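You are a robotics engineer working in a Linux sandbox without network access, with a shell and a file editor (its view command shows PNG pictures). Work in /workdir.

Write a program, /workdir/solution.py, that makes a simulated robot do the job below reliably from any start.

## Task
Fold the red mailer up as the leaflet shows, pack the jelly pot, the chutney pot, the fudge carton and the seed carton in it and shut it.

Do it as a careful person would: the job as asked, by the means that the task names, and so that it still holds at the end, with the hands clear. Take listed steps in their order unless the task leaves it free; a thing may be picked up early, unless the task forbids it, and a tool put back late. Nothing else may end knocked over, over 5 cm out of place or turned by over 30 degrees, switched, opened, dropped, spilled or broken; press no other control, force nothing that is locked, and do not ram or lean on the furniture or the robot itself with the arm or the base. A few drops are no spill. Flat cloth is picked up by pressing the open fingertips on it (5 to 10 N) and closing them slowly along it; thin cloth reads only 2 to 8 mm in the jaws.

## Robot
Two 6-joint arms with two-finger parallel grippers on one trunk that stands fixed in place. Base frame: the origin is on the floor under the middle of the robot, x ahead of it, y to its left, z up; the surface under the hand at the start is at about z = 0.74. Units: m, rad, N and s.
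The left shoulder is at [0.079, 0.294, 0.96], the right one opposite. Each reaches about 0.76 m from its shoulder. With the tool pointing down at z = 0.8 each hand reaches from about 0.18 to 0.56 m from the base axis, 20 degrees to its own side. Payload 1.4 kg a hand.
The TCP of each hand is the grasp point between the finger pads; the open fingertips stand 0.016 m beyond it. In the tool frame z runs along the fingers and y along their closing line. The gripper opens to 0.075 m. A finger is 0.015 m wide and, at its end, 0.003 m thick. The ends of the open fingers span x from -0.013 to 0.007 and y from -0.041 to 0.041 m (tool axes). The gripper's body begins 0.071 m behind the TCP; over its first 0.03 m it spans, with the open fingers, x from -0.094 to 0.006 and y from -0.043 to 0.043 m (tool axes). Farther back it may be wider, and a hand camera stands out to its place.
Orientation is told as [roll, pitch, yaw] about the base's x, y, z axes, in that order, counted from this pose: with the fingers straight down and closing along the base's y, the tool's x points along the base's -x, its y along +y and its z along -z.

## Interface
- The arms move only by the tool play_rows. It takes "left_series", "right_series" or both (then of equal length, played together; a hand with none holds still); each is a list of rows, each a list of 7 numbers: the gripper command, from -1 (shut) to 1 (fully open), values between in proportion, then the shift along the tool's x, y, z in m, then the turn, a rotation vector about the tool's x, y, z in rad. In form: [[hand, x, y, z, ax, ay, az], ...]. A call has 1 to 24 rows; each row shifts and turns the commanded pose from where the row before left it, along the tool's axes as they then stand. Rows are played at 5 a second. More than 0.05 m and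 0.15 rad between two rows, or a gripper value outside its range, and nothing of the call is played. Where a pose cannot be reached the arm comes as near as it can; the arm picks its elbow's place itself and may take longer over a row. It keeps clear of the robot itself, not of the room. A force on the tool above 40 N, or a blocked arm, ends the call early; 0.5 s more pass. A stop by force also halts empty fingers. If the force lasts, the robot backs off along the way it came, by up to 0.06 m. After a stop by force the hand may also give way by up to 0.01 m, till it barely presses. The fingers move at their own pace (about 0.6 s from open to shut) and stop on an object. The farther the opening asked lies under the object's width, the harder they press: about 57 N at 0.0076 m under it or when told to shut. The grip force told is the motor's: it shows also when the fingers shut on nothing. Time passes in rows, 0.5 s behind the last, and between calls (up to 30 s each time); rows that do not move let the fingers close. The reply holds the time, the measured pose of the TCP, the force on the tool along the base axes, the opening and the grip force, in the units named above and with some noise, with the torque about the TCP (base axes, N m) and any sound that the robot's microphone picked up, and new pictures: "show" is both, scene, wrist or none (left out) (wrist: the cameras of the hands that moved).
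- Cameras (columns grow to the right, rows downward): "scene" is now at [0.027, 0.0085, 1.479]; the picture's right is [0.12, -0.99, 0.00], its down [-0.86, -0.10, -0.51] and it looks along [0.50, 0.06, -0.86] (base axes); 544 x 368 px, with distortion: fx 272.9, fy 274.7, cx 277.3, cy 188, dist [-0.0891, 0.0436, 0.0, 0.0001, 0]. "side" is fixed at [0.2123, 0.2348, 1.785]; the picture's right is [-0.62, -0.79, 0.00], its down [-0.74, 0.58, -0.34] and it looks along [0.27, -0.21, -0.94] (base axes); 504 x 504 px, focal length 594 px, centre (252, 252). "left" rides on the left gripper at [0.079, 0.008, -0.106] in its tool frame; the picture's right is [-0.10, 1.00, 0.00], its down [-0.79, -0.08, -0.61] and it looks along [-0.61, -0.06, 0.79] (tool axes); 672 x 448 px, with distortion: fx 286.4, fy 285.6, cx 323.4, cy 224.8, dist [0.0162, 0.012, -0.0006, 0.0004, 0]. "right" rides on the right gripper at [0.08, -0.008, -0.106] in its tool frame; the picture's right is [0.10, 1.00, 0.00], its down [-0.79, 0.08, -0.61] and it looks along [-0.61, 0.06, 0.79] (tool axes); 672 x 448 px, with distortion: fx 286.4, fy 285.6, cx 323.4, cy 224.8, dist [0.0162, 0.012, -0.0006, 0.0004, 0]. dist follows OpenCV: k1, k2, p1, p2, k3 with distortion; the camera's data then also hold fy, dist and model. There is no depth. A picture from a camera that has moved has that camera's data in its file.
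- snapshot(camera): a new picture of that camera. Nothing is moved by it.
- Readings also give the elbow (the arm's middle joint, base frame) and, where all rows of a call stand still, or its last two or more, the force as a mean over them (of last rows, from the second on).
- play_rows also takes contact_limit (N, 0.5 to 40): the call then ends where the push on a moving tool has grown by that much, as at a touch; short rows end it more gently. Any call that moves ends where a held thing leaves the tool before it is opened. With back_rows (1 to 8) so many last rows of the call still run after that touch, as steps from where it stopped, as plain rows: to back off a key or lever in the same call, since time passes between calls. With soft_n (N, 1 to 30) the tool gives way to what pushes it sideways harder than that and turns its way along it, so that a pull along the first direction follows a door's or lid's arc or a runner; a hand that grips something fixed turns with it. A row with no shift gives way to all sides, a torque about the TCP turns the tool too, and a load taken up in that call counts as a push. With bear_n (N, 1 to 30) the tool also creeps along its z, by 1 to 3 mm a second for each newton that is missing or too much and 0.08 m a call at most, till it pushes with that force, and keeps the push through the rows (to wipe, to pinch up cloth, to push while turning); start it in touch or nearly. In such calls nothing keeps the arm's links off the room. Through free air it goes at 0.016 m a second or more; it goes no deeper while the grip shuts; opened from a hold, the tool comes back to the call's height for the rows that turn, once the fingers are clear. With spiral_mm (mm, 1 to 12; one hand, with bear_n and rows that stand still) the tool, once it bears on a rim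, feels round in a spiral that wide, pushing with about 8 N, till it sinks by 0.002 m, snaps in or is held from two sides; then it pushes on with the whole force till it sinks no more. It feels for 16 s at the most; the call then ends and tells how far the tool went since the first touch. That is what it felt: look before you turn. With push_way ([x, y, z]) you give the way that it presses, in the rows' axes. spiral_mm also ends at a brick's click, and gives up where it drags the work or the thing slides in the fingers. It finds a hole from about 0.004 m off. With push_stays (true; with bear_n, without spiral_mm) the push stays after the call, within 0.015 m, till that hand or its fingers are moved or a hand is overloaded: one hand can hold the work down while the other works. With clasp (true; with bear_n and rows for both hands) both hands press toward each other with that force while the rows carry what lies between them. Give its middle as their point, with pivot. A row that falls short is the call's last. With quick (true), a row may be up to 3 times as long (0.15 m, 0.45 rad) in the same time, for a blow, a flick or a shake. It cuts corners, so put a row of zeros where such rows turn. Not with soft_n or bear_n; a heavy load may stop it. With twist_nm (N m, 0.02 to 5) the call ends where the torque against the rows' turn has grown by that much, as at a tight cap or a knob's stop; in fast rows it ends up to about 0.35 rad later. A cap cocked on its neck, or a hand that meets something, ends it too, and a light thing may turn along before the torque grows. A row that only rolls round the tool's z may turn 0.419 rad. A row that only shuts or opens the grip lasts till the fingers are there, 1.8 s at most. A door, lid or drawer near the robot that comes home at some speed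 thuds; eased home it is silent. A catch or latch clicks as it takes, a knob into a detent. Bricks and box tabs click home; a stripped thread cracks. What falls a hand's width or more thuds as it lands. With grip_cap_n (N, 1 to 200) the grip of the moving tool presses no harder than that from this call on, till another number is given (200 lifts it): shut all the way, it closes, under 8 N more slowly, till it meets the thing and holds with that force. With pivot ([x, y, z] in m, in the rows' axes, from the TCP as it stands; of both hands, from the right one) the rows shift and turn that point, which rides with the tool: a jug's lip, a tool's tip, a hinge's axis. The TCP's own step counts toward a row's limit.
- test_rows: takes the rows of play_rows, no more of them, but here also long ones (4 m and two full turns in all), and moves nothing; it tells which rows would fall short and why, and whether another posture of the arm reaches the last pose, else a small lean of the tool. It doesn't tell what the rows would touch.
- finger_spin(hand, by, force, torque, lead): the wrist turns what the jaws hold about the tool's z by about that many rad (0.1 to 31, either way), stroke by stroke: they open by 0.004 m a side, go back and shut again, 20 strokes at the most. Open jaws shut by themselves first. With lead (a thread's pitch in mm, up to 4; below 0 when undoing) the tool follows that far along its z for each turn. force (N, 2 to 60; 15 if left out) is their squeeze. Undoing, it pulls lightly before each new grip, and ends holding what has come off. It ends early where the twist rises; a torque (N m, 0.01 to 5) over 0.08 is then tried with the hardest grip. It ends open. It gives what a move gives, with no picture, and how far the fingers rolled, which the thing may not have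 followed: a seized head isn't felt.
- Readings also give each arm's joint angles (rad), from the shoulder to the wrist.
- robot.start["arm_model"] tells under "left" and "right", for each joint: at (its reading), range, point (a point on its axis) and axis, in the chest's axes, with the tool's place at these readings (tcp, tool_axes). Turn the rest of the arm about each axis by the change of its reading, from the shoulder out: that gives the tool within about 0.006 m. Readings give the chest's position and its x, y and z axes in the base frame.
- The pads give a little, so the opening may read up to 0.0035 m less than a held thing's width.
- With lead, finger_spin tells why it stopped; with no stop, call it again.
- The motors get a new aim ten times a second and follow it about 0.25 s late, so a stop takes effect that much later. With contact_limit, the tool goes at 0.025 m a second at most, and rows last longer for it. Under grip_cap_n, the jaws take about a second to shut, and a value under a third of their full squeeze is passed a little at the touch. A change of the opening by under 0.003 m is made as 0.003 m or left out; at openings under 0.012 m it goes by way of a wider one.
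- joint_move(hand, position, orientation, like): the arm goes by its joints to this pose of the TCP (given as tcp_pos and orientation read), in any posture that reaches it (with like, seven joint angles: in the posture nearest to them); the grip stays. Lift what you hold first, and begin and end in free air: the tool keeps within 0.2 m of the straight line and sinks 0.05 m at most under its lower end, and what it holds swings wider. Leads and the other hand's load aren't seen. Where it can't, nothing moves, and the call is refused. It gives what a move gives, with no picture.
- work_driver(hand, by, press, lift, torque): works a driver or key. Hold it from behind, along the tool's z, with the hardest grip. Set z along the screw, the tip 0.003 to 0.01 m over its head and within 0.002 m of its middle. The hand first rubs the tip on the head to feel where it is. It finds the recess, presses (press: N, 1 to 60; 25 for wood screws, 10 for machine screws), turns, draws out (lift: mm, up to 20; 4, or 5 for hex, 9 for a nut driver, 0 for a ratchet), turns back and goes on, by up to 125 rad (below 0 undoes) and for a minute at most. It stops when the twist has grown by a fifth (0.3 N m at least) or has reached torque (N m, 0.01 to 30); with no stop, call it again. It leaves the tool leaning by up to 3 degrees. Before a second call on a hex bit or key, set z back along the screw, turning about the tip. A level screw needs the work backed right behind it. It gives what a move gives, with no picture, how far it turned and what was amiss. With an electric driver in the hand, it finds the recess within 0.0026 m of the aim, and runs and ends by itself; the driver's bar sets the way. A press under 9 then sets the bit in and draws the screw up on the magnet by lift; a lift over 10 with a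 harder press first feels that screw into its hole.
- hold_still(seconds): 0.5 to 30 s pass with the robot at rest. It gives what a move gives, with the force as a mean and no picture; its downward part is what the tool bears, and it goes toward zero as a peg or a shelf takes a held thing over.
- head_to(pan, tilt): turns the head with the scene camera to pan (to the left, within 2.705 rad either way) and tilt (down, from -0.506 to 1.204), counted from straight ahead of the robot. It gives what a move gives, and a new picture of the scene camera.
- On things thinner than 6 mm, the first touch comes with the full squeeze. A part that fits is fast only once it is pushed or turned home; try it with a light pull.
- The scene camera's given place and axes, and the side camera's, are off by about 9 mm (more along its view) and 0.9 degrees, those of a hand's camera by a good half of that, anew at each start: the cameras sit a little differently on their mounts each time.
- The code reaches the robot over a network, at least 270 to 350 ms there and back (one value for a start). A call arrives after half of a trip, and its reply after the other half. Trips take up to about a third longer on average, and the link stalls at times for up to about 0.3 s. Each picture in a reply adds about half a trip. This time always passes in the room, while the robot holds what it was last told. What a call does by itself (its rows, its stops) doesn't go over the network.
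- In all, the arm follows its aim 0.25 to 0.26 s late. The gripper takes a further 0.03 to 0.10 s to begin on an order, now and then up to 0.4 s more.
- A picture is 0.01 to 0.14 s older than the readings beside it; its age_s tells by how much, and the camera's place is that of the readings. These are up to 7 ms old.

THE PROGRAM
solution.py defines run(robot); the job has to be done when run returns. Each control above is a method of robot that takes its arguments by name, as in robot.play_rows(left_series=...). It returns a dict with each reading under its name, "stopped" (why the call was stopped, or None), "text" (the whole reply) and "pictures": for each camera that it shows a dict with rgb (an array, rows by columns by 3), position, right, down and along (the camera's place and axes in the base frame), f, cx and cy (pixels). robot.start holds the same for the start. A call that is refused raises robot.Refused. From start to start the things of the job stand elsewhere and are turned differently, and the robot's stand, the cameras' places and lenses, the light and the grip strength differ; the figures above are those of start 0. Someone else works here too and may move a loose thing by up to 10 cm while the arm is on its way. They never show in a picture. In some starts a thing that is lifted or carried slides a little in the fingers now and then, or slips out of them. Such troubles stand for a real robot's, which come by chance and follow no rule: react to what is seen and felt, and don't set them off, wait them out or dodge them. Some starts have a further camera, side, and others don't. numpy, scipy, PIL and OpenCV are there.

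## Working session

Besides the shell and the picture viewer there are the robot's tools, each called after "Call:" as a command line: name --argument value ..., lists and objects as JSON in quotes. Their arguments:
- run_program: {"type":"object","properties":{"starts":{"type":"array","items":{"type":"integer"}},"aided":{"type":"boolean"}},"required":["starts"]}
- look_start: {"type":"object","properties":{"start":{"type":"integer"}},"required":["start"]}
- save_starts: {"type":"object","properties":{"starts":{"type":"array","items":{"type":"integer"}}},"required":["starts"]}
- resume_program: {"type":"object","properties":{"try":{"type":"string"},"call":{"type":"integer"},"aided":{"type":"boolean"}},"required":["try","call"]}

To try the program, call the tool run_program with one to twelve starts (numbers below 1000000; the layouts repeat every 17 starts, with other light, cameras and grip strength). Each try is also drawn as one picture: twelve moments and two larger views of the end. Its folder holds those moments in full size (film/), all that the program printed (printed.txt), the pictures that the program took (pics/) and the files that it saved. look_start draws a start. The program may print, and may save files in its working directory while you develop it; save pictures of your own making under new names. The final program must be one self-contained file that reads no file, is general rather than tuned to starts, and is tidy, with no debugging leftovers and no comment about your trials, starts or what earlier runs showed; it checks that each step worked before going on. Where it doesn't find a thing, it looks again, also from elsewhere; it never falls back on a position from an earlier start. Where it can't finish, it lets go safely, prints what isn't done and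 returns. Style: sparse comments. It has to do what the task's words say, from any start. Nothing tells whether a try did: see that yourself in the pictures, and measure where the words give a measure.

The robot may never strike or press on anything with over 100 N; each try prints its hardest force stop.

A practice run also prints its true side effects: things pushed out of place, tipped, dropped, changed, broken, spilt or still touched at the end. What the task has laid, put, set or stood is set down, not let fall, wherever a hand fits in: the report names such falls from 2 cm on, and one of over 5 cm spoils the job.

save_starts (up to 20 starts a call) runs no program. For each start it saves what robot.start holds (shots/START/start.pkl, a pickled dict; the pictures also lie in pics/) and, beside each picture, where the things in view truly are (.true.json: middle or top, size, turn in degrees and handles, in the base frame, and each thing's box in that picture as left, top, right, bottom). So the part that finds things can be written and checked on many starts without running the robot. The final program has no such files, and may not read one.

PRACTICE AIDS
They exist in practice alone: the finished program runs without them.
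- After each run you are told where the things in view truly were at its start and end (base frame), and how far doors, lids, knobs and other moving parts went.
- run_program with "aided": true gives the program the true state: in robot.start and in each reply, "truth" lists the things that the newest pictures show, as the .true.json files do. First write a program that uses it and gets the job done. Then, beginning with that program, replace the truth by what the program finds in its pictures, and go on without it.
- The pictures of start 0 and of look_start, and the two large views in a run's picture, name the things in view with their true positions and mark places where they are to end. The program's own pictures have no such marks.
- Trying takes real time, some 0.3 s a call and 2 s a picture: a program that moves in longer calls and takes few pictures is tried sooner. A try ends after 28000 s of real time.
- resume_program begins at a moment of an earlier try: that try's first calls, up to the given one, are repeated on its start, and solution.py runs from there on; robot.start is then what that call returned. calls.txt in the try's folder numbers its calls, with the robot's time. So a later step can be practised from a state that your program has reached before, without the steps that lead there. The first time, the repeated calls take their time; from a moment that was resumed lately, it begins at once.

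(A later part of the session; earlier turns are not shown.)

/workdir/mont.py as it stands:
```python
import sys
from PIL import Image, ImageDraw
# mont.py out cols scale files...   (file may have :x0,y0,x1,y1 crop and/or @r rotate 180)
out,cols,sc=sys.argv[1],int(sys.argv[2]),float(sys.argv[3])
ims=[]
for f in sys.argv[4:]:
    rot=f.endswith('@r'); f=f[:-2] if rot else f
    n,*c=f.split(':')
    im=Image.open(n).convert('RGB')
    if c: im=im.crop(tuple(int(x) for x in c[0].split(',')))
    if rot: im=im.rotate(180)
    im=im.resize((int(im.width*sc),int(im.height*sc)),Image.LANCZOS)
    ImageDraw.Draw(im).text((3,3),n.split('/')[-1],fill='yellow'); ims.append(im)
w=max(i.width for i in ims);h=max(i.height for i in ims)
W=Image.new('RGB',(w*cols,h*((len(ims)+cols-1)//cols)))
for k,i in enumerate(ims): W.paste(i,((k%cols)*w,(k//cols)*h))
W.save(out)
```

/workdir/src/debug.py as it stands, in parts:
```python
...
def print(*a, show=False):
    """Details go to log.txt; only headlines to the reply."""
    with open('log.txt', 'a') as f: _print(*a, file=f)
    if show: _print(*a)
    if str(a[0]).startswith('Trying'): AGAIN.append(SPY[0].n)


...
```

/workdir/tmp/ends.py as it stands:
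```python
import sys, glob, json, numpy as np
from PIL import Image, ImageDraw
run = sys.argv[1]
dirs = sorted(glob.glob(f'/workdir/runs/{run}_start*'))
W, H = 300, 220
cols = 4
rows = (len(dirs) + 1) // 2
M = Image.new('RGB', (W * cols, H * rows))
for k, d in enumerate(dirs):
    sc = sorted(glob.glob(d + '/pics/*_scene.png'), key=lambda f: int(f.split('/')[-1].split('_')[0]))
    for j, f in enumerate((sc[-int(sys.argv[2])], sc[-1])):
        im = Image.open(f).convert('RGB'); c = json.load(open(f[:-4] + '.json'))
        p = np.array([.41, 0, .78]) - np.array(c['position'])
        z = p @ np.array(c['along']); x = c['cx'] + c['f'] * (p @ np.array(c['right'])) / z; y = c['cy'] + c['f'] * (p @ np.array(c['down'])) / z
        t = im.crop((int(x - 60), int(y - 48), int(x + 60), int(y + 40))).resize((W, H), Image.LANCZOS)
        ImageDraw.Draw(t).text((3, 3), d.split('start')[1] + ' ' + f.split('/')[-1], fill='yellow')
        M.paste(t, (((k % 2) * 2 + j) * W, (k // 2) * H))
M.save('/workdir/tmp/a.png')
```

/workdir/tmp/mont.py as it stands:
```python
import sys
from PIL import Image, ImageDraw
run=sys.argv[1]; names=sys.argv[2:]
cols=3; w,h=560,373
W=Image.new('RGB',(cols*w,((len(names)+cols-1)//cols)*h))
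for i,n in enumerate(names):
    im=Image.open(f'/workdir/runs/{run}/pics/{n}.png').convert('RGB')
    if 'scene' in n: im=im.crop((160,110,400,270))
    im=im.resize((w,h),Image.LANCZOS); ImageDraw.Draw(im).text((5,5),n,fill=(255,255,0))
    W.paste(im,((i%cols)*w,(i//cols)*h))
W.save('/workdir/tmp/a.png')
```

Call:
run_program --starts '[423,440,410,411,412,413,414,415,416,417]' --aided false

```text
start 423: the program ran to its end; ended at 1444 s after 753 calls; force stops 0; side effects: none; picture: runs/103_start423/film.png
truly, at the start (base frame, m): red mailer middle [0.394, -0.038, 0.741], turned -124.0 degrees; jelly pot middle [0.569, 0.276, 0.756], turned -89.0 degrees; red mailer inside top [0.398, -0.041, 0.743], turned -124.0 degrees; chutney pot middle [0.314, 0.293, 0.756], turned -172.0 degrees; fudge carton middle [0.368, -0.449, 0.75], turned 143.0 degrees; seed carton middle [0.373, -0.29, 0.749], turned -180.0 degrees; red mailer front wall middle [0.322, 0.011, 0.741], turned to 0.0 degrees (shut 90.0, open 0.0); red mailer right outer wall middle [0.32, -0.148, 0.741], turned to -0.0 degrees (shut 90.0, open 0.0); red mailer right wall top middle [0.302, -0.175, 0.741], turned to 0.0 degrees (shut 90.0, open 0.0); red mailer right inner wall middle [0.284, -0.201, 0.741], turned to 0.0 degrees (shut 90.0, open 0.0); red mailer right front ear middle [0.252, -0.094, 0.741], turned to -0.0 degrees (shut 90.0, open 0.0); red mailer left front ear middle [0.393, 0.115, 0.741], turned to -0.0 degrees (shut 90.0, open 0.0); red mailer right back ear middle [0.395, -0.191, 0.741], turned to 0.0 degrees (shut 90.0, open 0.0); red mailer back wall middle [0.467, -0.088, 0.741], turned to -0.0 degrees (shut 90.0, open 0.0); red mailer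 left outer wall middle [0.469, 0.071, 0.741], turned to -0.0 degrees (shut 90.0, open 0.0); red mailer right lid wing middle [0.476, -0.231, 0.741], turned to 0.0 degrees (shut 90.0, open 0.0)
truly, at the end (base frame, m): red mailer middle [0.403, 0.003, 0.741], turned -85.0 degrees; jelly pot middle [0.433, 0.051, 0.759], turned -79.0 degrees; red mailer inside top [0.407, 0.003, 0.743], turned -85.0 degrees; chutney pot middle [0.385, 0.057, 0.759], turned -156.0 degrees; fudge carton middle [0.405, 0.004, 0.753], turned -176.0 degrees; seed carton middle [0.409, -0.05, 0.752], turned -176.0 degrees
truly, parts that move: red mailer front wall turns from 90 (shut) to 0 (open) degrees: 0 at the start, 0 to 145.6 on the way, 89.4 at the end; red mailer right outer wall turns from 90 (shut) to 0 (open) degrees: -0 at the start, -0 to 90.2 on the way, 89.5 at the end; red mailer right wall top turns from 90 (shut) to 0 (open) degrees: 0 at the start, -0.1 to 99 on the way, 92.3 at the end; red mailer right inner wall turns from 90 (shut) to 0 (open) degrees: 0 at the start, 0 to 108.3 on the way, 87 at the end; red mailer right front ear turns from 90 (shut) to 0 (open) degrees: -0 at the start, -25.9 to 167.7 on the way, 89.5 at the end; red mailer left front ear turns from 90 (shut) to 0 (open) degrees: -0 at the start, -25.9 to 166.7 on the way, 89.5 at the end; red mailer right back ear turns from 90 (shut) to 0 (open) degrees: 0 at the start, -5.5 to 152.1 on the way, 89.5 at the end; red mailer back wall turns from 90 (shut) to 0 (open) degrees: -0 at the start, -0 to 138.2 on the way, 91 at the end
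Trying again: the chutney pot is no longer where it was
The mailer is folded, packed and shut.

start 440: the program ran to its end; ended at 1352 s after 730 calls; force stops 0; side effects: none; picture: runs/103_start440/film.png
truly, at the start (base frame, m): red mailer middle [0.394, -0.038, 0.741], turned -124.0 degrees; jelly pot middle [0.569, 0.276, 0.756], turned -89.0 degrees; red mailer inside top [0.398, -0.041, 0.743], turned -124.0 degrees; chutney pot middle [0.314, 0.293, 0.756], turned -172.0 degrees; fudge carton middle [0.368, -0.449, 0.75], turned 143.0 degrees; seed carton middle [0.373, -0.29, 0.749], turned -180.0 degrees; red mailer front wall middle [0.322, 0.011, 0.741], turned to 0.0 degrees (shut 90.0, open 0.0); red mailer right front ear middle [0.252, -0.094, 0.741], turned to -0.0 degrees (shut 90.0, open 0.0); red mailer left front ear middle [0.393, 0.115, 0.741], turned to -0.0 degrees (shut 90.0, open 0.0); red mailer right outer wall middle [0.32, -0.148, 0.741], turned to -0.0 degrees (shut 90.0, open 0.0); red mailer right wall top middle [0.302, -0.175, 0.741], turned to 0.0 degrees (shut 90.0, open 0.0); red mailer right inner wall middle [0.284, -0.201, 0.741], turned to 0.0 degrees (shut 90.0, open 0.0); red mailer right back ear middle [0.395, -0.191, 0.741], turned to 0.0 degrees (shut 90.0, open 0.0); red mailer left outer wall middle [0.469, 0.071, 0.741], turned to -0.0 degrees (shut 90.0, open 0.0); red mailer left wall top middle [0.487, 0.098, 0.741], turned to 0.0 degrees (shut 90.0, open 0.0); red mailer back wall middle [0.467, -0.088, 0.741], turned to -0.0 degrees (shut 90.0, open 0.0)
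truly, at the end (base frame, m): red mailer middle [0.398, -0.006, 0.741], turned -86.0 degrees; jelly pot middle [0.427, 0.043, 0.759], turned -78.0 degrees; red mailer inside top [0.402, -0.006, 0.743], turned -86.0 degrees; chutney pot middle [0.382, 0.045, 0.759], turned -165.0 degrees; fudge carton middle [0.401, -0.005, 0.753], turned -176.0 degrees; seed carton middle [0.405, -0.061, 0.752], turned -176.0 degrees
truly, parts that move: red mailer front wall turns from 90 (shut) to 0 (open) degrees: 0 at the start, 0 to 146 on the way, 89.1 at the end; red mailer right front ear turns from 90 (shut) to 0 (open) degrees: -0 at the start, -27.2 to 166.8 on the way, 89.5 at the end; red mailer left front ear turns from 90 (shut) to 0 (open) degrees: -0 at the start, -27.2 to 166.8 on the way, 89.5 at the end; red mailer right outer wall turns from 90 (shut) to 0 (open) degrees: -0 at the start, -0 to 90.4 on the way, 89.5 at the end; red mailer right wall top turns from 90 (shut) to 0 (open) degrees: 0 at the start, -0.1 to 99.3 on the way, 93.1 at the end; red mailer right inner wall turns from 90 (shut) to 0 (open) degrees: 0 at the start, 0 to 109 on the way, 86.2 at the end; red mailer right back ear turns from 90 (shut) to 0 (open) degrees: 0 at the start, -6.2 to 151.2 on the way, 89.5 at the end; red mailer left outer wall turns from 90 (shut) to 0 (open) degrees: -0 at the start, -0 to 90.4 on the way, 89.5 at the end
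The mailer is folded, packed and shut.

start 410: the program ran to its end; ended at 1433 s after 757 calls; force stops 0; side effects: none; picture: runs/103_start410/film.png
truly, at the start (base frame, m): red mailer middle [0.421, 0.091, 0.741], turned -121.0 degrees; jelly pot middle [0.417, 0.463, 0.756], turned -19.0 degrees; red mailer inside top [0.424, 0.089, 0.743], turned -121.0 degrees; chutney pot middle [0.453, 0.342, 0.756], turned 159.0 degrees; fudge carton middle [0.355, -0.297, 0.75], turned 103.0 degrees; seed carton middle [0.461, -0.35, 0.749], turned 33.0 degrees; red mailer front wall middle [0.345, 0.136, 0.741], turned to 0.0 degrees (shut 90.0, open 0.0); red mailer left front ear middle [0.411, 0.244, 0.741], turned to -0.0 degrees (shut 90.0, open 0.0); red mailer right inner wall middle [0.319, -0.077, 0.741], turned to 0.0 degrees (shut 90.0, open 0.0); red mailer right wall top middle [0.335, -0.05, 0.741], turned to 0.0 degrees (shut 90.0, open 0.0); red mailer left outer wall middle [0.489, 0.204, 0.741], turned to -0.0 degrees (shut 90.0, open 0.0); red mailer right front ear middle [0.281, 0.028, 0.741], turned to -0.0 degrees (shut 90.0, open 0.0); red mailer right outer wall middle [0.352, -0.023, 0.741], turned to -0.0 degrees (shut 90.0, open 0.0); red mailer left wall top middle [0.506, 0.232, 0.741], turned to 0.0 degrees (shut 90.0, open 0.0); red mailer left inner wall middle [0.522, 0.259, 0.741], turned to 0.0 degrees (shut 90.0, open 0.0); red mailer right back ear middle [0.43, -0.062, 0.741], turned to 0.0 degrees (shut 90.0, open 0.0)
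truly, at the end (base frame, m): red mailer middle [0.411, 0.001, 0.741], turned -86.0 degrees; jelly pot middle [0.443, 0.047, 0.759], turned -39.0 degrees; red mailer inside top [0.415, 0.001, 0.743], turned -86.0 degrees; chutney pot middle [0.392, 0.056, 0.759], turned 159.0 degrees; fudge carton middle [0.417, 0.002, 0.753], turned -177.0 degrees; seed carton middle [0.415, -0.053, 0.752], turned 3.0 degrees
truly, parts that move: red mailer front wall turns from 90 (shut) to 0 (open) degrees: 0 at the start, 0 to 146.4 on the way, 89.4 at the end; red mailer left front ear turns from 90 (shut) to 0 (open) degrees: -0 at the start, -27.9 to 166.4 on the way, 89.5 at the end; red mailer right inner wall turns from 90 (shut) to 0 (open) degrees: 0 at the start, 0 to 106.3 on the way, 86.3 at the end; red mailer right wall top turns from 90 (shut) to 0 (open) degrees: 0 at the start, 0 to 99 on the way, 93 at the end; red mailer left outer wall turns from 90 (shut) to 0 (open) degrees: -0 at the start, -0 to 90.4 on the way, 89.5 at the end; red mailer right front ear turns from 90 (shut) to 0 (open) degrees: -0 at the start, -27.9 to 168.6 on the way, 89.5 at the end; red mailer right outer wall turns from 90 (shut) to 0 (open) degrees: -0 at the start, -0 to 90.4 on the way, 89.5 at the end; red mailer left wall top turns from 90 (shut) to 0 (open) degrees: 0 at the start, 0 to 99.2 on the way, 91.4 at the end
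Trying again: the fudge carton is no longer where it was
The mailer is folded, packed and shut.

start 411: the program ran to its end; ended at 1411 s after 759 calls; force stops 0; side effects: none; picture: runs/103_start411/film.png
truly, at the start (base frame, m): red mailer middle [0.35, -0.067, 0.741], turned 8.0 degrees; jelly pot middle [0.228, 0.238, 0.756], turned -139.0 degrees; red mailer inside top [0.35, -0.063, 0.743], turned 8.0 degrees; chutney pot middle [0.332, 0.264, 0.756], turned 80.0 degrees; fudge carton middle [0.351, -0.333, 0.75], turned -131.0 degrees; seed carton middle [0.438, -0.341, 0.749], turned -140.0 degrees; red mailer lid middle [0.325, 0.106, 0.741], turned to -0.0 degrees (shut 90.0, open 0.0); red mailer back wall middle [0.338, 0.02, 0.741], turned to -0.0 degrees (shut 90.0, open 0.0); red mailer tuck flap middle [0.314, 0.188, 0.741], turned to -0.0 degrees (shut 90.0, open 0.0); red mailer left lid wing middle [0.213, 0.091, 0.741], turned to 0.0 degrees (shut 90.0, open 0.0); red mailer right lid wing middle [0.438, 0.123, 0.741], turned to 0.0 degrees (shut 90.0, open 0.0); red mailer left back ear middle [0.213, 0.001, 0.741], turned to 0.0 degrees (shut 90.0, open 0.0); red mailer right back ear middle [0.463, 0.037, 0.741], turned to 0.0 degrees (shut 90.0, open 0.0); red mailer front wall middle [0.363, -0.154, 0.741], turned to 0.0 degrees (shut 90.0, open 0.0); red mailer left front ear middle [0.238, -0.17, 0.741], turned to -0.0 degrees (shut 90.0, open 0.0); red mailer left outer wall middle [0.219, -0.086, 0.741], turned to -0.0 degrees (shut 90.0, open 0.0)
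truly, at the end (base frame, m): red mailer middle [0.419, 0.002, 0.741], turned -89.0 degrees; jelly pot middle [0.445, 0.05, 0.759], turned -141.0 degrees; red mailer inside top [0.423, 0.002, 0.743], turned -89.0 degrees; fudge carton middle [0.424, 0.0, 0.753], turned -180.0 degrees
truly, parts that move: red mailer lid turns from 90 (shut) to 0 (open) degrees: -0 at the start, -31.5 to 91.2 on the way, 91.2 at the end; red mailer back wall turns from 90 (shut) to 0 (open) degrees: -0 at the start, -0.1 to 139.5 on the way, 91.1 at the end; red mailer tuck flap turns from 90 (shut) to 0 (open) degrees: -0 at the start, -1.5 to 116.2 on the way, 88.3 at the end; red mailer left lid wing turns from 90 (shut) to 0 (open) degrees: 0 at the start, 0 to 163.9 on the way, 96.3 at the end; red mailer right lid wing turns from 90 (shut) to 0 (open) degrees: 0 at the start, 0 to 171.9 on the way, 101.1 at the end; red mailer left back ear turns from 90 (shut) to 0 (open) degrees: 0 at the start, -7.3 to 150.7 on the way, 89.5 at the end; red mailer right back ear turns from 90 (shut) to 0 (open) degrees: 0 at the start, -7.3 to 148.5 on the way, 89.5 at the end; red mailer front wall turns from 90 (shut) to 0 (open) degrees: 0 at the start, 0 to 139.8 on the way, 89.3 at the end
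The mailer is folded, packed and shut.

start 412: the program ran to its end; ended at 1414 s after 771 calls; force stops 0; side effects: none; picture: runs/103_start412/film.png
truly, at the start (base frame, m): red mailer middle [0.489, 0.062, 0.741], turned -40.0 degrees; jelly pot middle [0.388, 0.514, 0.756], turned -126.0 degrees; red mailer inside top [0.492, 0.065, 0.743], turned -40.0 degrees; chutney pot middle [0.501, 0.368, 0.756], turned -58.0 degrees; fudge carton middle [0.686, -0.193, 0.75], turned 161.0 degrees; seed carton middle [0.458, -0.266, 0.749], turned 65.0 degrees; red mailer left lid wing middle [0.515, 0.269, 0.741], turned to 0.0 degrees (shut 90.0, open 0.0); red mailer left inner wall middle [0.338, 0.188, 0.741], turned to 0.0 degrees (shut 90.0, open 0.0); red mailer left back ear middle [0.448, 0.209, 0.741], turned to 0.0 degrees (shut 90.0, open 0.0)
truly, at the end (base frame, m): red mailer middle [0.411, 0.005, 0.741], turned -89.0 degrees; jelly pot middle [0.438, 0.054, 0.759], turned -157.0 degrees; red mailer inside top [0.415, 0.005, 0.743], turned -89.0 degrees; chutney pot middle [0.394, 0.057, 0.759], turned -66.0 degrees; fudge carton middle [0.412, 0.002, 0.753], turned -179.0 degrees; seed carton middle [0.418, -0.046, 0.752], turned 0.0 degrees
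truly, parts that move: red mailer left lid wing turns from 90 (shut) to 0 (open) degrees: 0 at the start, -1.4 to 170 on the way, 98.7 at the end; red mailer left inner wall turns from 90 (shut) to 0 (open) degrees: 0 at the start, 0 to 109.1 on the way, 87.8 at the end; red mailer left back ear turns from 90 (shut) to 0 (open) degrees: 0 at the start, -8.8 to 150.3 on the way, 89.5 at the end; red mailer left wall top turns from 90 (shut) to 0 (open) degrees: 0 at the start, 0 to 99.1 on the way, 91.5 at the end; red mailer left outer wall turns from 90 (shut) to 0 (open) degrees: -0 at the start, -0.3 to 90.4 on the way, 89.5 at the end; red mailer left front ear turns from 90 (shut) to 0 (open) degrees: -0 at the start, -28.2 to 168.5 on the way, 89.5 at the end; red mailer front wall turns from 90 (shut) to 0 (open) degrees: 0 at the start, 0 to 147 on the way, 89.4 at the end; red mailer back wall turns from 90 (shut) to 0 (open) degrees: -0 at the start, -0.1 to 140.2 on the way, 90.8 at the end
The mailer is folded, packed and shut.

start 413: the program ran to its end; ended at 1395 s after 736 calls; force stops 0; side effects: none; picture: runs/103_start413/film.png
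truly, at the start (base frame, m): red mailer middle [0.462, -0.146, 0.741], turned -68.0 degrees; jelly pot middle [0.492, 0.144, 0.756], turned 25.0 degrees; red mailer inside top [0.466, -0.144, 0.743], turned -68.0 degrees; chutney pot middle [0.449, 0.257, 0.756], turned 133.0 degrees; fudge carton middle [0.631, -0.511, 0.75], turned 178.0 degrees; seed carton middle [0.49, -0.484, 0.749], turned 171.0 degrees; red mailer front wall middle [0.381, -0.179, 0.741], turned to 0.0 degrees (shut 90.0, open 0.0); red mailer right front ear middle [0.43, -0.295, 0.741], turned to -0.0 degrees (shut 90.0, open 0.0); red mailer left front ear middle [0.335, -0.061, 0.741], turned to -0.0 degrees (shut 90.0, open 0.0); red mailer right outer wall middle [0.512, -0.268, 0.741], turned to -0.0 degrees (shut 90.0, open 0.0); red mailer right wall top middle [0.525, -0.298, 0.741], turned to 0.0 degrees (shut 90.0, open 0.0); red mailer left outer wall middle [0.413, -0.023, 0.741], turned to -0.0 degrees (shut 90.0, open 0.0); red mailer right inner wall middle [0.537, -0.328, 0.741], turned to 0.0 degrees (shut 90.0, open 0.0); red mailer left wall top middle [0.4, 0.007, 0.741], turned to 0.0 degrees (shut 90.0, open 0.0); red mailer back wall middle [0.544, -0.112, 0.741], turned to -0.0 degrees (shut 90.0, open 0.0); red mailer right back ear middle [0.59, -0.23, 0.741], turned to 0.0 degrees (shut 90.0, open 0.0)
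truly, at the end (base frame, m): red mailer middle [0.395, -0.012, 0.741], turned -86.0 degrees; jelly pot middle [0.421, 0.041, 0.759], turned 49.0 degrees; red mailer inside top [0.399, -0.012, 0.743], turned -86.0 degrees; chutney pot middle [0.375, 0.037, 0.759], turned 148.0 degrees; fudge carton middle [0.408, -0.009, 0.753], turned -175.0 degrees; seed carton middle [0.401, -0.065, 0.752], turned -174.0 degrees
truly, parts that move: red mailer front wall turns from 90 (shut) to 0 (open) degrees: 0 at the start, 0 to 146.2 on the way, 89.2 at the end; red mailer right front ear turns from 90 (shut) to 0 (open) degrees: -0 at the start, -27.7 to 168.4 on the way, 89.5 at the end; red mailer left front ear turns from 90 (shut) to 0 (open) degrees: -0 at the start, -27.7 to 166.9 on the way, 89.5 at the end; red mailer right outer wall turns from 90 (shut) to 0 (open) degrees: -0 at the start, -0 to 90.2 on the way, 89.5 at the end; red mailer right wall top turns from 90 (shut) to 0 (open) degrees: 0 at the start, 0 to 98.7 on the way, 93.1 at the end; red mailer left outer wall turns from 90 (shut) to 0 (open) degrees: -0 at the start, -0 to 90.4 on the way, 89.5 at the end; red mailer right inner wall turns from 90 (shut) to 0 (open) degrees: 0 at the start, 0 to 108.3 on the way, 86.2 at the end; red mailer left wall top turns from 90 (shut) to 0 (open) degrees: 0 at the start, 0 to 99.1 on the way, 92.4 at the end
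The mailer is folded, packed and shut.

start 414: the program ran to its end; ended at 1404 s after 754 calls; force stops 0; side effects: none; picture: runs/103_start414/film.png
truly, at the start (base frame, m): red mailer middle [0.374, -0.029, 0.741], turned -16.0 degrees; jelly pot middle [0.271, 0.426, 0.756], turned 10.0 degrees; red mailer inside top [0.376, -0.025, 0.743], turned -16.0 degrees; chutney pot middle [0.572, 0.205, 0.756], turned -62.0 degrees; fudge carton middle [0.546, -0.358, 0.75], turned -146.0 degrees; seed carton middle [0.356, -0.229, 0.749], turned 65.0 degrees; red mailer front wall middle [0.35, -0.113, 0.741], turned to 0.0 degrees (shut 90.0, open 0.0); red mailer left lid wing middle [0.314, 0.171, 0.741], turned to 0.0 degrees (shut 90.0, open 0.0); red mailer left back ear middle [0.277, 0.089, 0.741], turned to 0.0 degrees (shut 90.0, open 0.0); red mailer left front ear middle [0.229, -0.077, 0.741], turned to -0.0 degrees (shut 90.0, open 0.0); red mailer lid middle [0.423, 0.139, 0.741], turned to -0.0 degrees (shut 90.0, open 0.0); red mailer back wall middle [0.399, 0.056, 0.741], turned to -0.0 degrees (shut 90.0, open 0.0); red mailer left outer wall middle [0.247, 0.008, 0.741], turned to -0.0 degrees (shut 90.0, open 0.0); red mailer left wall top middle [0.216, 0.017, 0.741], turned to -0.0 degrees (shut 90.0, open 0.0); red mailer right front ear middle [0.472, -0.147, 0.741], turned to -0.0 degrees (shut 90.0, open 0.0); red mailer left inner wall middle [0.185, 0.026, 0.741], turned to -0.0 degrees (shut 90.0, open 0.0)
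truly, at the end (base frame, m): red mailer middle [0.408, 0.0, 0.741], turned -86.0 degrees; jelly pot middle [0.436, 0.051, 0.759], turned -61.0 degrees; red mailer inside top [0.412, 0.0, 0.743], turned -86.0 degrees; chutney pot middle [0.392, 0.054, 0.759], turned -51.0 degrees; fudge carton middle [0.418, 0.001, 0.753], turned -177.0 degrees
truly, parts that move: red mailer front wall turns from 90 (shut) to 0 (open) degrees: 0 at the start, 0 to 144.9 on the way, 89.4 at the end; red mailer left lid wing turns from 90 (shut) to 0 (open) degrees: 0 at the start, 0 to 167.1 on the way, 96.6 at the end; red mailer left back ear turns from 90 (shut) to 0 (open) degrees: 0 at the start, -8.9 to 150.5 on the way, 89.5 at the end; red mailer left front ear turns from 90 (shut) to 0 (open) degrees: -0 at the start, -23.9 to 169.1 on the way, 89.5 at the end; red mailer lid turns from 90 (shut) to 0 (open) degrees: -0 at the start, -37.6 to 91.5 on the way, 91.5 at the end; red mailer back wall turns from 90 (shut) to 0 (open) degrees: -0 at the start, -0 to 140.3 on the way, 90.8 at the end; red mailer left outer wall turns from 90 (shut) to 0 (open) degrees: -0 at the start, -0 to 90.4 on the way, 89.5 at the end; red mailer left wall top turns from 90 (shut) to 0 (open) degrees: -0 at the start, -0 to 98.8 on the way, 91.9 at the end
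Trying again: stopped in row 1 (right hand): the held thing left the tool
The mailer is folded, packed and shut.

start 415: the program ran to its end; ended at 1418 s after 764 calls; force stops 0; side effects: none; picture: runs/103_start415/film.png
truly, at the start (base frame, m): red mailer middle [0.453, 0.082, 0.741], turned -34.0 degrees; jelly pot middle [0.418, 0.341, 0.756], turned 16.0 degrees; red mailer inside top [0.455, 0.086, 0.743], turned -34.0 degrees; chutney pot middle [0.311, 0.334, 0.756], turned 78.0 degrees; fudge carton middle [0.571, -0.339, 0.75], turned 98.0 degrees; seed carton middle [0.513, -0.135, 0.749], turned -3.0 degrees; red mailer left outer wall middle [0.344, 0.157, 0.741], turned to -0.0 degrees (shut 90.0, open 0.0); red mailer left wall top middle [0.317, 0.175, 0.741], turned to 0.0 degrees (shut 90.0, open 0.0); red mailer left inner wall middle [0.291, 0.193, 0.741], turned to 0.0 degrees (shut 90.0, open 0.0); red mailer left back ear middle [0.398, 0.225, 0.741], turned to 0.0 degrees (shut 90.0, open 0.0); red mailer left front ear middle [0.3, 0.082, 0.741], turned to -0.0 degrees (shut 90.0, open 0.0); red mailer left lid wing middle [0.458, 0.291, 0.741], turned to 0.0 degrees (shut 90.0, open 0.0); red mailer back wall middle [0.503, 0.155, 0.741], turned to -0.0 degrees (shut 90.0, open 0.0); red mailer front wall middle [0.404, 0.01, 0.741], turned to 0.0 degrees (shut 90.0, open 0.0); red mailer lid middle [0.551, 0.226, 0.741], turned to -0.0 degrees (shut 90.0, open 0.0); red mailer tuck flap middle [0.598, 0.295, 0.741], turned to -0.0 degrees (shut 90.0, open 0.0)
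truly, at the end (base frame, m): red mailer middle [0.42, 0.004, 0.741], turned -89.0 degrees; jelly pot middle [0.448, 0.052, 0.759], turned 9.0 degrees; red mailer inside top [0.424, 0.004, 0.743], turned -89.0 degrees; chutney pot middle [0.402, 0.052, 0.759], turned 55.0 degrees; fudge carton middle [0.423, 0.002, 0.753], turned 179.0 degrees; seed carton middle [0.421, -0.05, 0.752], turned 1.0 degrees
truly, parts that move: red mailer left outer wall turns from 90 (shut) to 0 (open) degrees: -0 at the start, -0 to 90.4 on the way, 89.5 at the end; red mailer left wall top turns from 90 (shut) to 0 (open) degrees: 0 at the start, 0 to 98.6 on the way, 92 at the end; red mailer left inner wall turns from 90 (shut) to 0 (open) degrees: 0 at the start, 0 to 109.4 on the way, 87.3 at the end; red mailer left back ear turns from 90 (shut) to 0 (open) degrees: 0 at the start, -7.6 to 150.9 on the way, 89.5 at the end; red mailer left front ear turns from 90 (shut) to 0 (open) degrees: -0 at the start, -27 to 165.4 on the way, 89.5 at the end; red mailer left lid wing turns from 90 (shut) to 0 (open) degrees: 0 at the start, 0 to 168.2 on the way, 99.1 at the end; red mailer back wall turns from 90 (shut) to 0 (open) degrees: -0 at the start, -0 to 139.7 on the way, 91.1 at the end; red mailer front wall turns from 90 (shut) to 0 (open) degrees: 0 at the start, 0 to 146 on the way, 89.3 at the end
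Trying again: the chutney pot is no longer where it was
The mailer is folded, packed and shut.

start 416: the program ran to its end; ended at 1435 s after 740 calls; force stops 0; side effects: none; picture: runs/103_start416/film.png
truly, at the start (base frame, m): red mailer middle [0.421, 0.074, 0.741], turned -48.0 degrees; jelly pot middle [0.365, 0.292, 0.756], turned -144.0 degrees; red mailer inside top [0.424, 0.077, 0.743], turned -48.0 degrees; chutney pot middle [0.322, 0.499, 0.756], turned 95.0 degrees; fudge carton middle [0.319, -0.263, 0.75], turned -34.0 degrees; seed carton middle [0.497, -0.318, 0.749], turned -112.0 degrees; red mailer left inner wall middle [0.29, 0.221, 0.741], turned to 0.0 degrees (shut 90.0, open 0.0); red mailer left wall top middle [0.312, 0.197, 0.741], turned to 0.0 degrees (shut 90.0, open 0.0); red mailer left outer wall middle [0.333, 0.173, 0.741], turned to -0.0 degrees (shut 90.0, open 0.0); red mailer left back ear middle [0.402, 0.226, 0.741], turned to 0.0 degrees (shut 90.0, open 0.0); red mailer left front ear middle [0.273, 0.111, 0.741], turned to -0.0 degrees (shut 90.0, open 0.0); red mailer front wall middle [0.356, 0.016, 0.741], turned to 0.0 degrees (shut 90.0, open 0.0); red mailer left lid wing middle [0.477, 0.276, 0.741], turned to 0.0 degrees (shut 90.0, open 0.0); red mailer right front ear middle [0.44, -0.078, 0.741], turned to -0.0 degrees (shut 90.0, open 0.0); red mailer back wall middle [0.487, 0.133, 0.741], turned to -0.0 degrees (shut 90.0, open 0.0); red mailer lid middle [0.552, 0.19, 0.741], turned to -0.0 degrees (shut 90.0, open 0.0)
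truly, at the end (base frame, m): red mailer middle [0.403, -0.019, 0.741], turned -83.0 degrees; red mailer inside top [0.407, -0.019, 0.743], turned -83.0 degrees; chutney pot middle [0.383, 0.032, 0.759], turned 64.0 degrees; fudge carton middle [0.407, -0.018, 0.753], turned 7.0 degrees; seed carton middle [0.415, -0.073, 0.752], turned -173.0 degrees
truly, parts that move: red mailer left inner wall turns from 90 (shut) to 0 (open) degrees: 0 at the start, 0 to 105.6 on the way, 89.1 at the end; red mailer left wall top turns from 90 (shut) to 0 (open) degrees: 0 at the start, -0.1 to 98.6 on the way, 90.2 at the end; red mailer left outer wall turns from 90 (shut) to 0 (open) degrees: -0 at the start, -0 to 90.4 on the way, 89.5 at the end; red mailer left back ear turns from 90 (shut) to 0 (open) degrees: 0 at the start, -5.9 to 150.9 on the way, 89.5 at the end; red mailer left front ear turns from 90 (shut) to 0 (open) degrees: -0 at the start, -14.6 to 168.5 on the way, 89.5 at the end; red mailer front wall turns from 90 (shut) to 0 (open) degrees: 0 at the start, 0 to 141.8 on the way, 89.2 at the end; red mailer left lid wing turns from 90 (shut) to 0 (open) degrees: 0 at the start, 0 to 165 on the way, 96.4 at the end; red mailer right front ear turns from 90 (shut) to 0 (open) degrees: -0 at the start, -14.6 to 169.6 on the way, 89.5 at the end
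The mailer is folded, packed and shut.

start 417: the program ran to its end; ended at 1422 s after 749 calls; force stops 1, the hardest at 40 N; side effects: none; picture: runs/103_start417/film.png
truly, at the start (base frame, m): red mailer middle [0.377, -0.114, 0.741], turned -80.0 degrees; jelly pot middle [0.328, 0.328, 0.756], turned -15.0 degrees; red mailer inside top [0.381, -0.114, 0.743], turned -80.0 degrees; chutney pot middle [0.538, 0.393, 0.756], turned 62.0 degrees; fudge carton middle [0.326, -0.467, 0.75], turned 87.0 degrees; seed carton middle [0.398, -0.538, 0.749], turned -38.0 degrees; red mailer left front ear middle [0.27, -0.005, 0.741], turned to -0.0 degrees (shut 90.0, open 0.0); red mailer left wall top middle [0.349, 0.048, 0.741], turned to 0.0 degrees (shut 90.0, open 0.0); red mailer left outer wall middle [0.354, 0.016, 0.741], turned to -0.0 degrees (shut 90.0, open 0.0); red mailer left inner wall middle [0.343, 0.079, 0.741], turned to 0.0 degrees (shut 90.0, open 0.0); red mailer front wall middle [0.291, -0.13, 0.741], turned to 0.0 degrees (shut 90.0, open 0.0); red mailer right front ear middle [0.314, -0.253, 0.741], turned to -0.0 degrees (shut 90.0, open 0.0); red mailer left back ear middle [0.441, 0.025, 0.741], turned to 0.0 degrees (shut 90.0, open 0.0); red mailer right outer wall middle [0.4, -0.245, 0.741], turned to -0.0 degrees (shut 90.0, open 0.0); red mailer right wall top middle [0.406, -0.277, 0.741], turned to 0.0 degrees (shut 90.0, open 0.0); red mailer right inner wall middle [0.412, -0.308, 0.741], turned to 0.0 degrees (shut 90.0, open 0.0)
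truly, at the end (base frame, m): red mailer middle [0.405, -0.008, 0.741], turned -81.0 degrees; jelly pot middle [0.42, 0.041, 0.759], turned -20.0 degrees; red mailer inside top [0.408, -0.007, 0.743], turned -81.0 degrees; chutney pot middle [0.376, 0.037, 0.759], turned 61.0 degrees; fudge carton middle [0.408, -0.01, 0.753], turned -171.0 degrees; seed carton middle [0.412, -0.059, 0.752], turned 9.0 degrees
truly, parts that move: red mailer left front ear turns from 90 (shut) to 0 (open) degrees: -0 at the start, -28.5 to 167.7 on the way, 89.5 at the end; red mailer left wall top turns from 90 (shut) to 0 (open) degrees: 0 at the start, 0 to 99 on the way, 92.1 at the end; red mailer left outer wall turns from 90 (shut) to 0 (open) degrees: -0 at the start, -0 to 90.4 on the way, 89.5 at the end; red mailer left inner wall turns from 90 (shut) to 0 (open) degrees: 0 at the start, 0 to 107.7 on the way, 87.2 at the end; red mailer front wall turns from 90 (shut) to 0 (open) degrees: 0 at the start, 0 to 147.1 on the way, 89.3 at the end; red mailer right front ear turns from 90 (shut) to 0 (open) degrees: -0 at the start, -28.5 to 166.3 on the way, 89.5 at the end; red mailer left back ear turns from 90 (shut) to 0 (open) degrees: 0 at the start, -8.2 to 150.5 on the way, 89.5 at the end; red mailer right outer wall turns from 90 (shut) to 0 (open) degrees: -0 at the start, -0 to 90.4 on the way, 89.5 at the end
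Trying again: stopped in row 12 (left hand): the force on the tool passed its limit at 40 N (the readings are from after the stop)
The mailer is folded, packed and shut.
```

```bash
cd /workdir && python3 tmp/ends.py 103 10; cmp solution.py runs/103_start417/solution.py && echo same; python3 - <<'E'
import glob,re
for s in (417,414):
    L=open(f'/workdir/runs/103_start{s}/calls.txt').read().split('\n')
    print(s,[l for l in L if len(l.split())>4][:5])
E
python3 mont.py tmp/b.png 2 0.62 runs/103_start417/film.png runs/103_start414/film.png; python3 -c "
from PIL import Image; print(Image.open('/workdir/runs/103_start417/film.png').size)"
```

```text
same
417 []
414 []
(1280, 1000)
```

View /workdir/tmp/a.png

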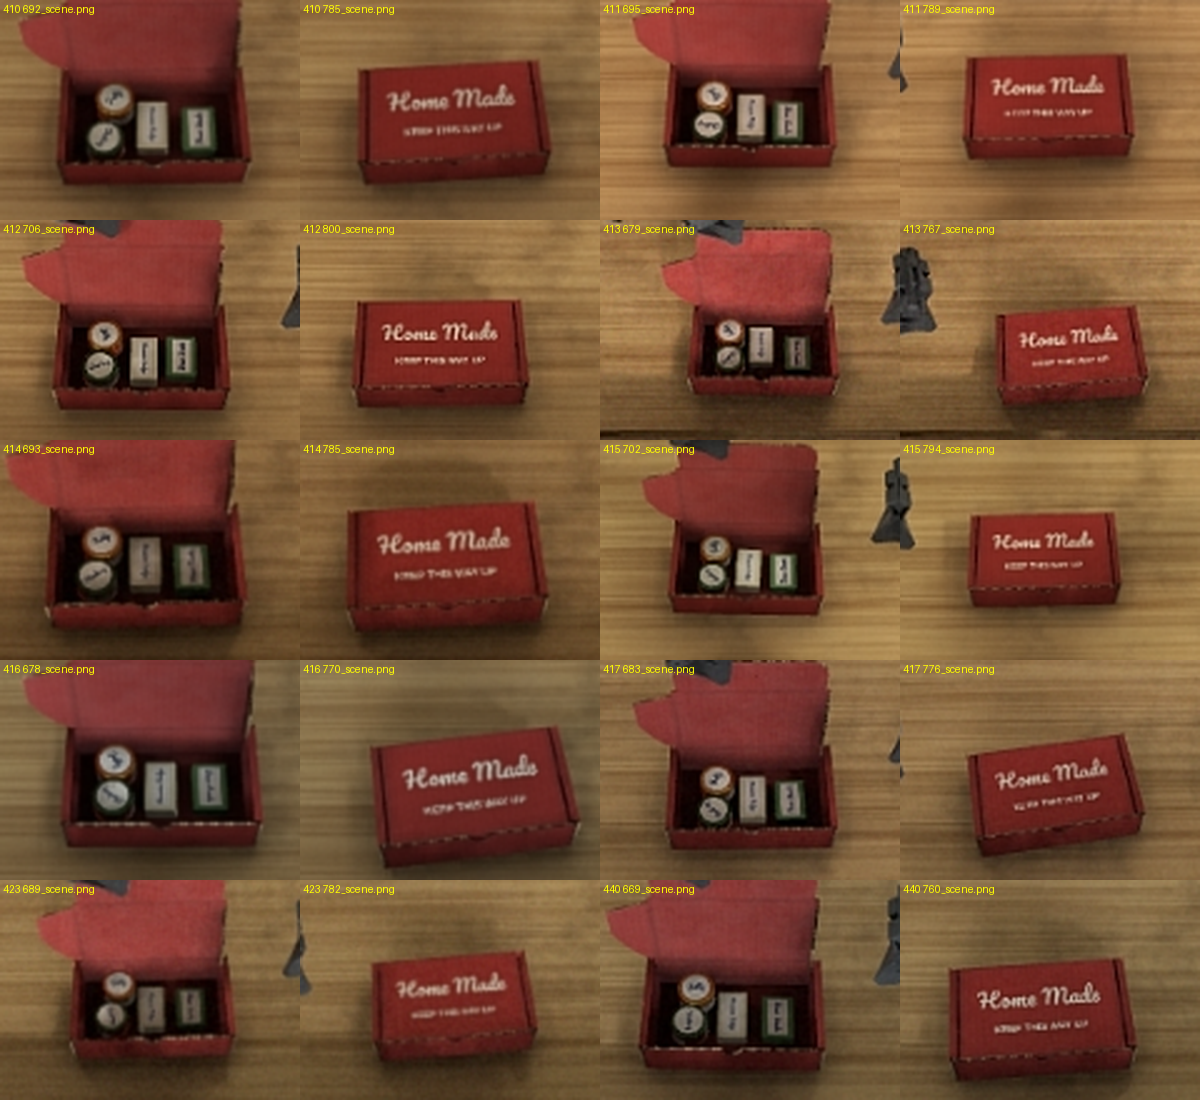

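View /workdir/runs/103_start417/film.png

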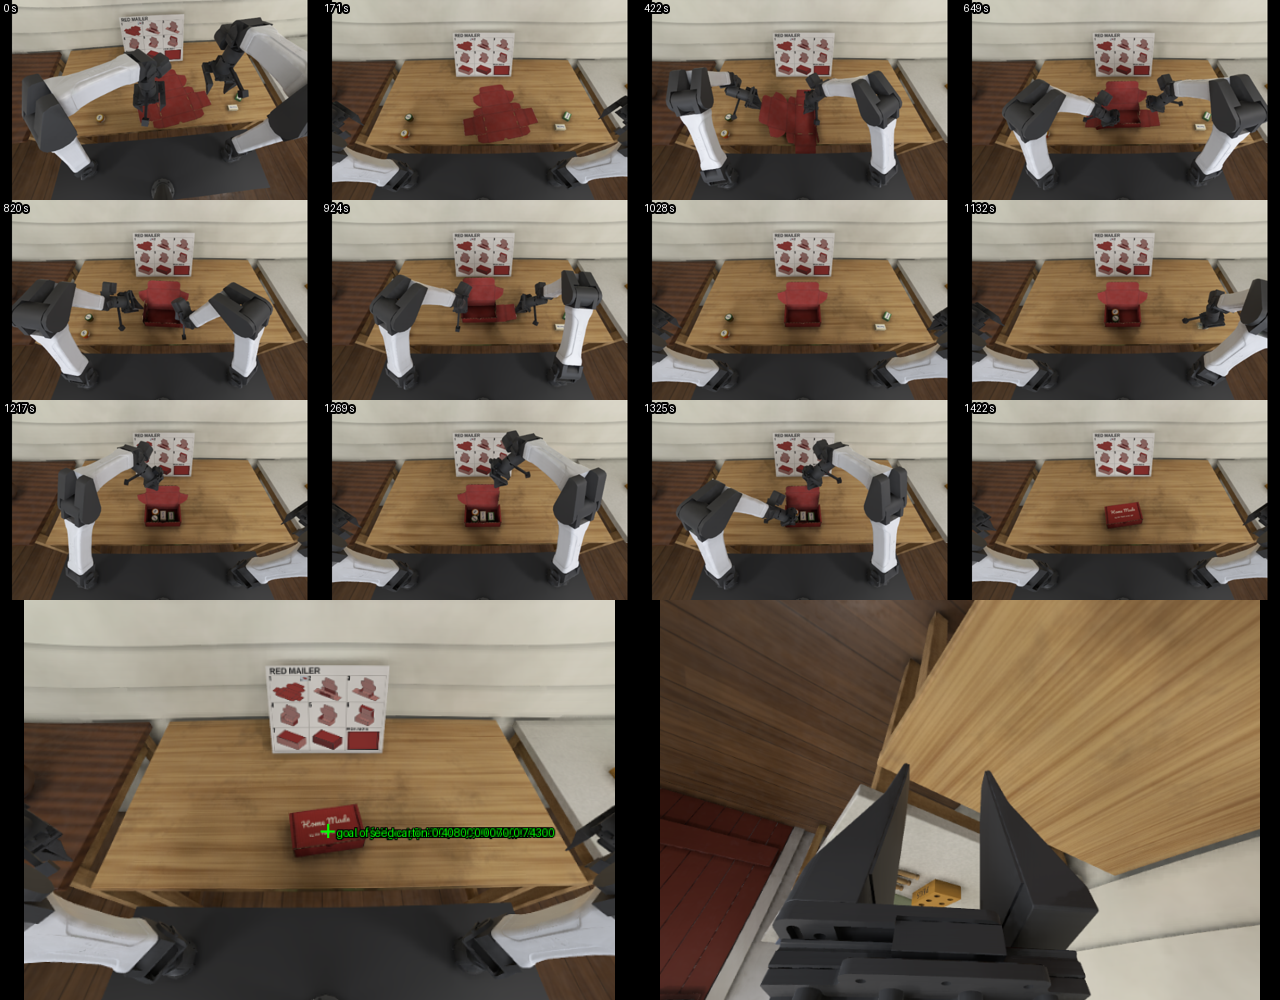

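```bash
cd /workdir && cmp solution.py final_103.py && grep -nE "^(import|from) " solution.py; grep -n "#" solution.py | cut -c1-150; grep -niE "trial|run ?[0-9]|start ?[0-9]|debug|pickle|open\(|np\.load|imread|truth" solution.py; grep -c "print(" solution.py
```

```text
5:import re
6:from contextlib import suppress
8:import cv2
9:import numpy as np
10:from scipy.spatial.transform import Rotation as Rot
16:# What the calibration finds: each camera's shift and turn on its mount, then its arm's errors (see fk).
131:# The mailer. Its frame: u to the right, v toward the lid, w up from the table.
617:# Length, width, height; the label's half sizes; the tints of the rim round it and of the sides, against the wood.
837:# Solids are boxes with rounded edges: middle, axes, half sizes, rounding.
963:# The fingertips' x, y toward the hand's side and height; where the fingers come from (0: that side, 90: the robot),
964:# their tilt, and where the camera points.
1148:# The free spot of the tray where each good is let down, the place to which it is slid, and the fingers' tilts that allow it.
1601:# A stroke at an ear: its angle, and the slant of the fingers there.
1606:# The stroke at an inner wall: its bend, where along it the finger pushes, how hard, and the hand's tilt, opening and slant.
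1933:# A stroke at a wing: its angle, and the azimuth that the fingers come from.
1935:# Wedging the tuck flap: the lid's angle and the flap's, the opening, and the push on the flap and on the lid.
3
```

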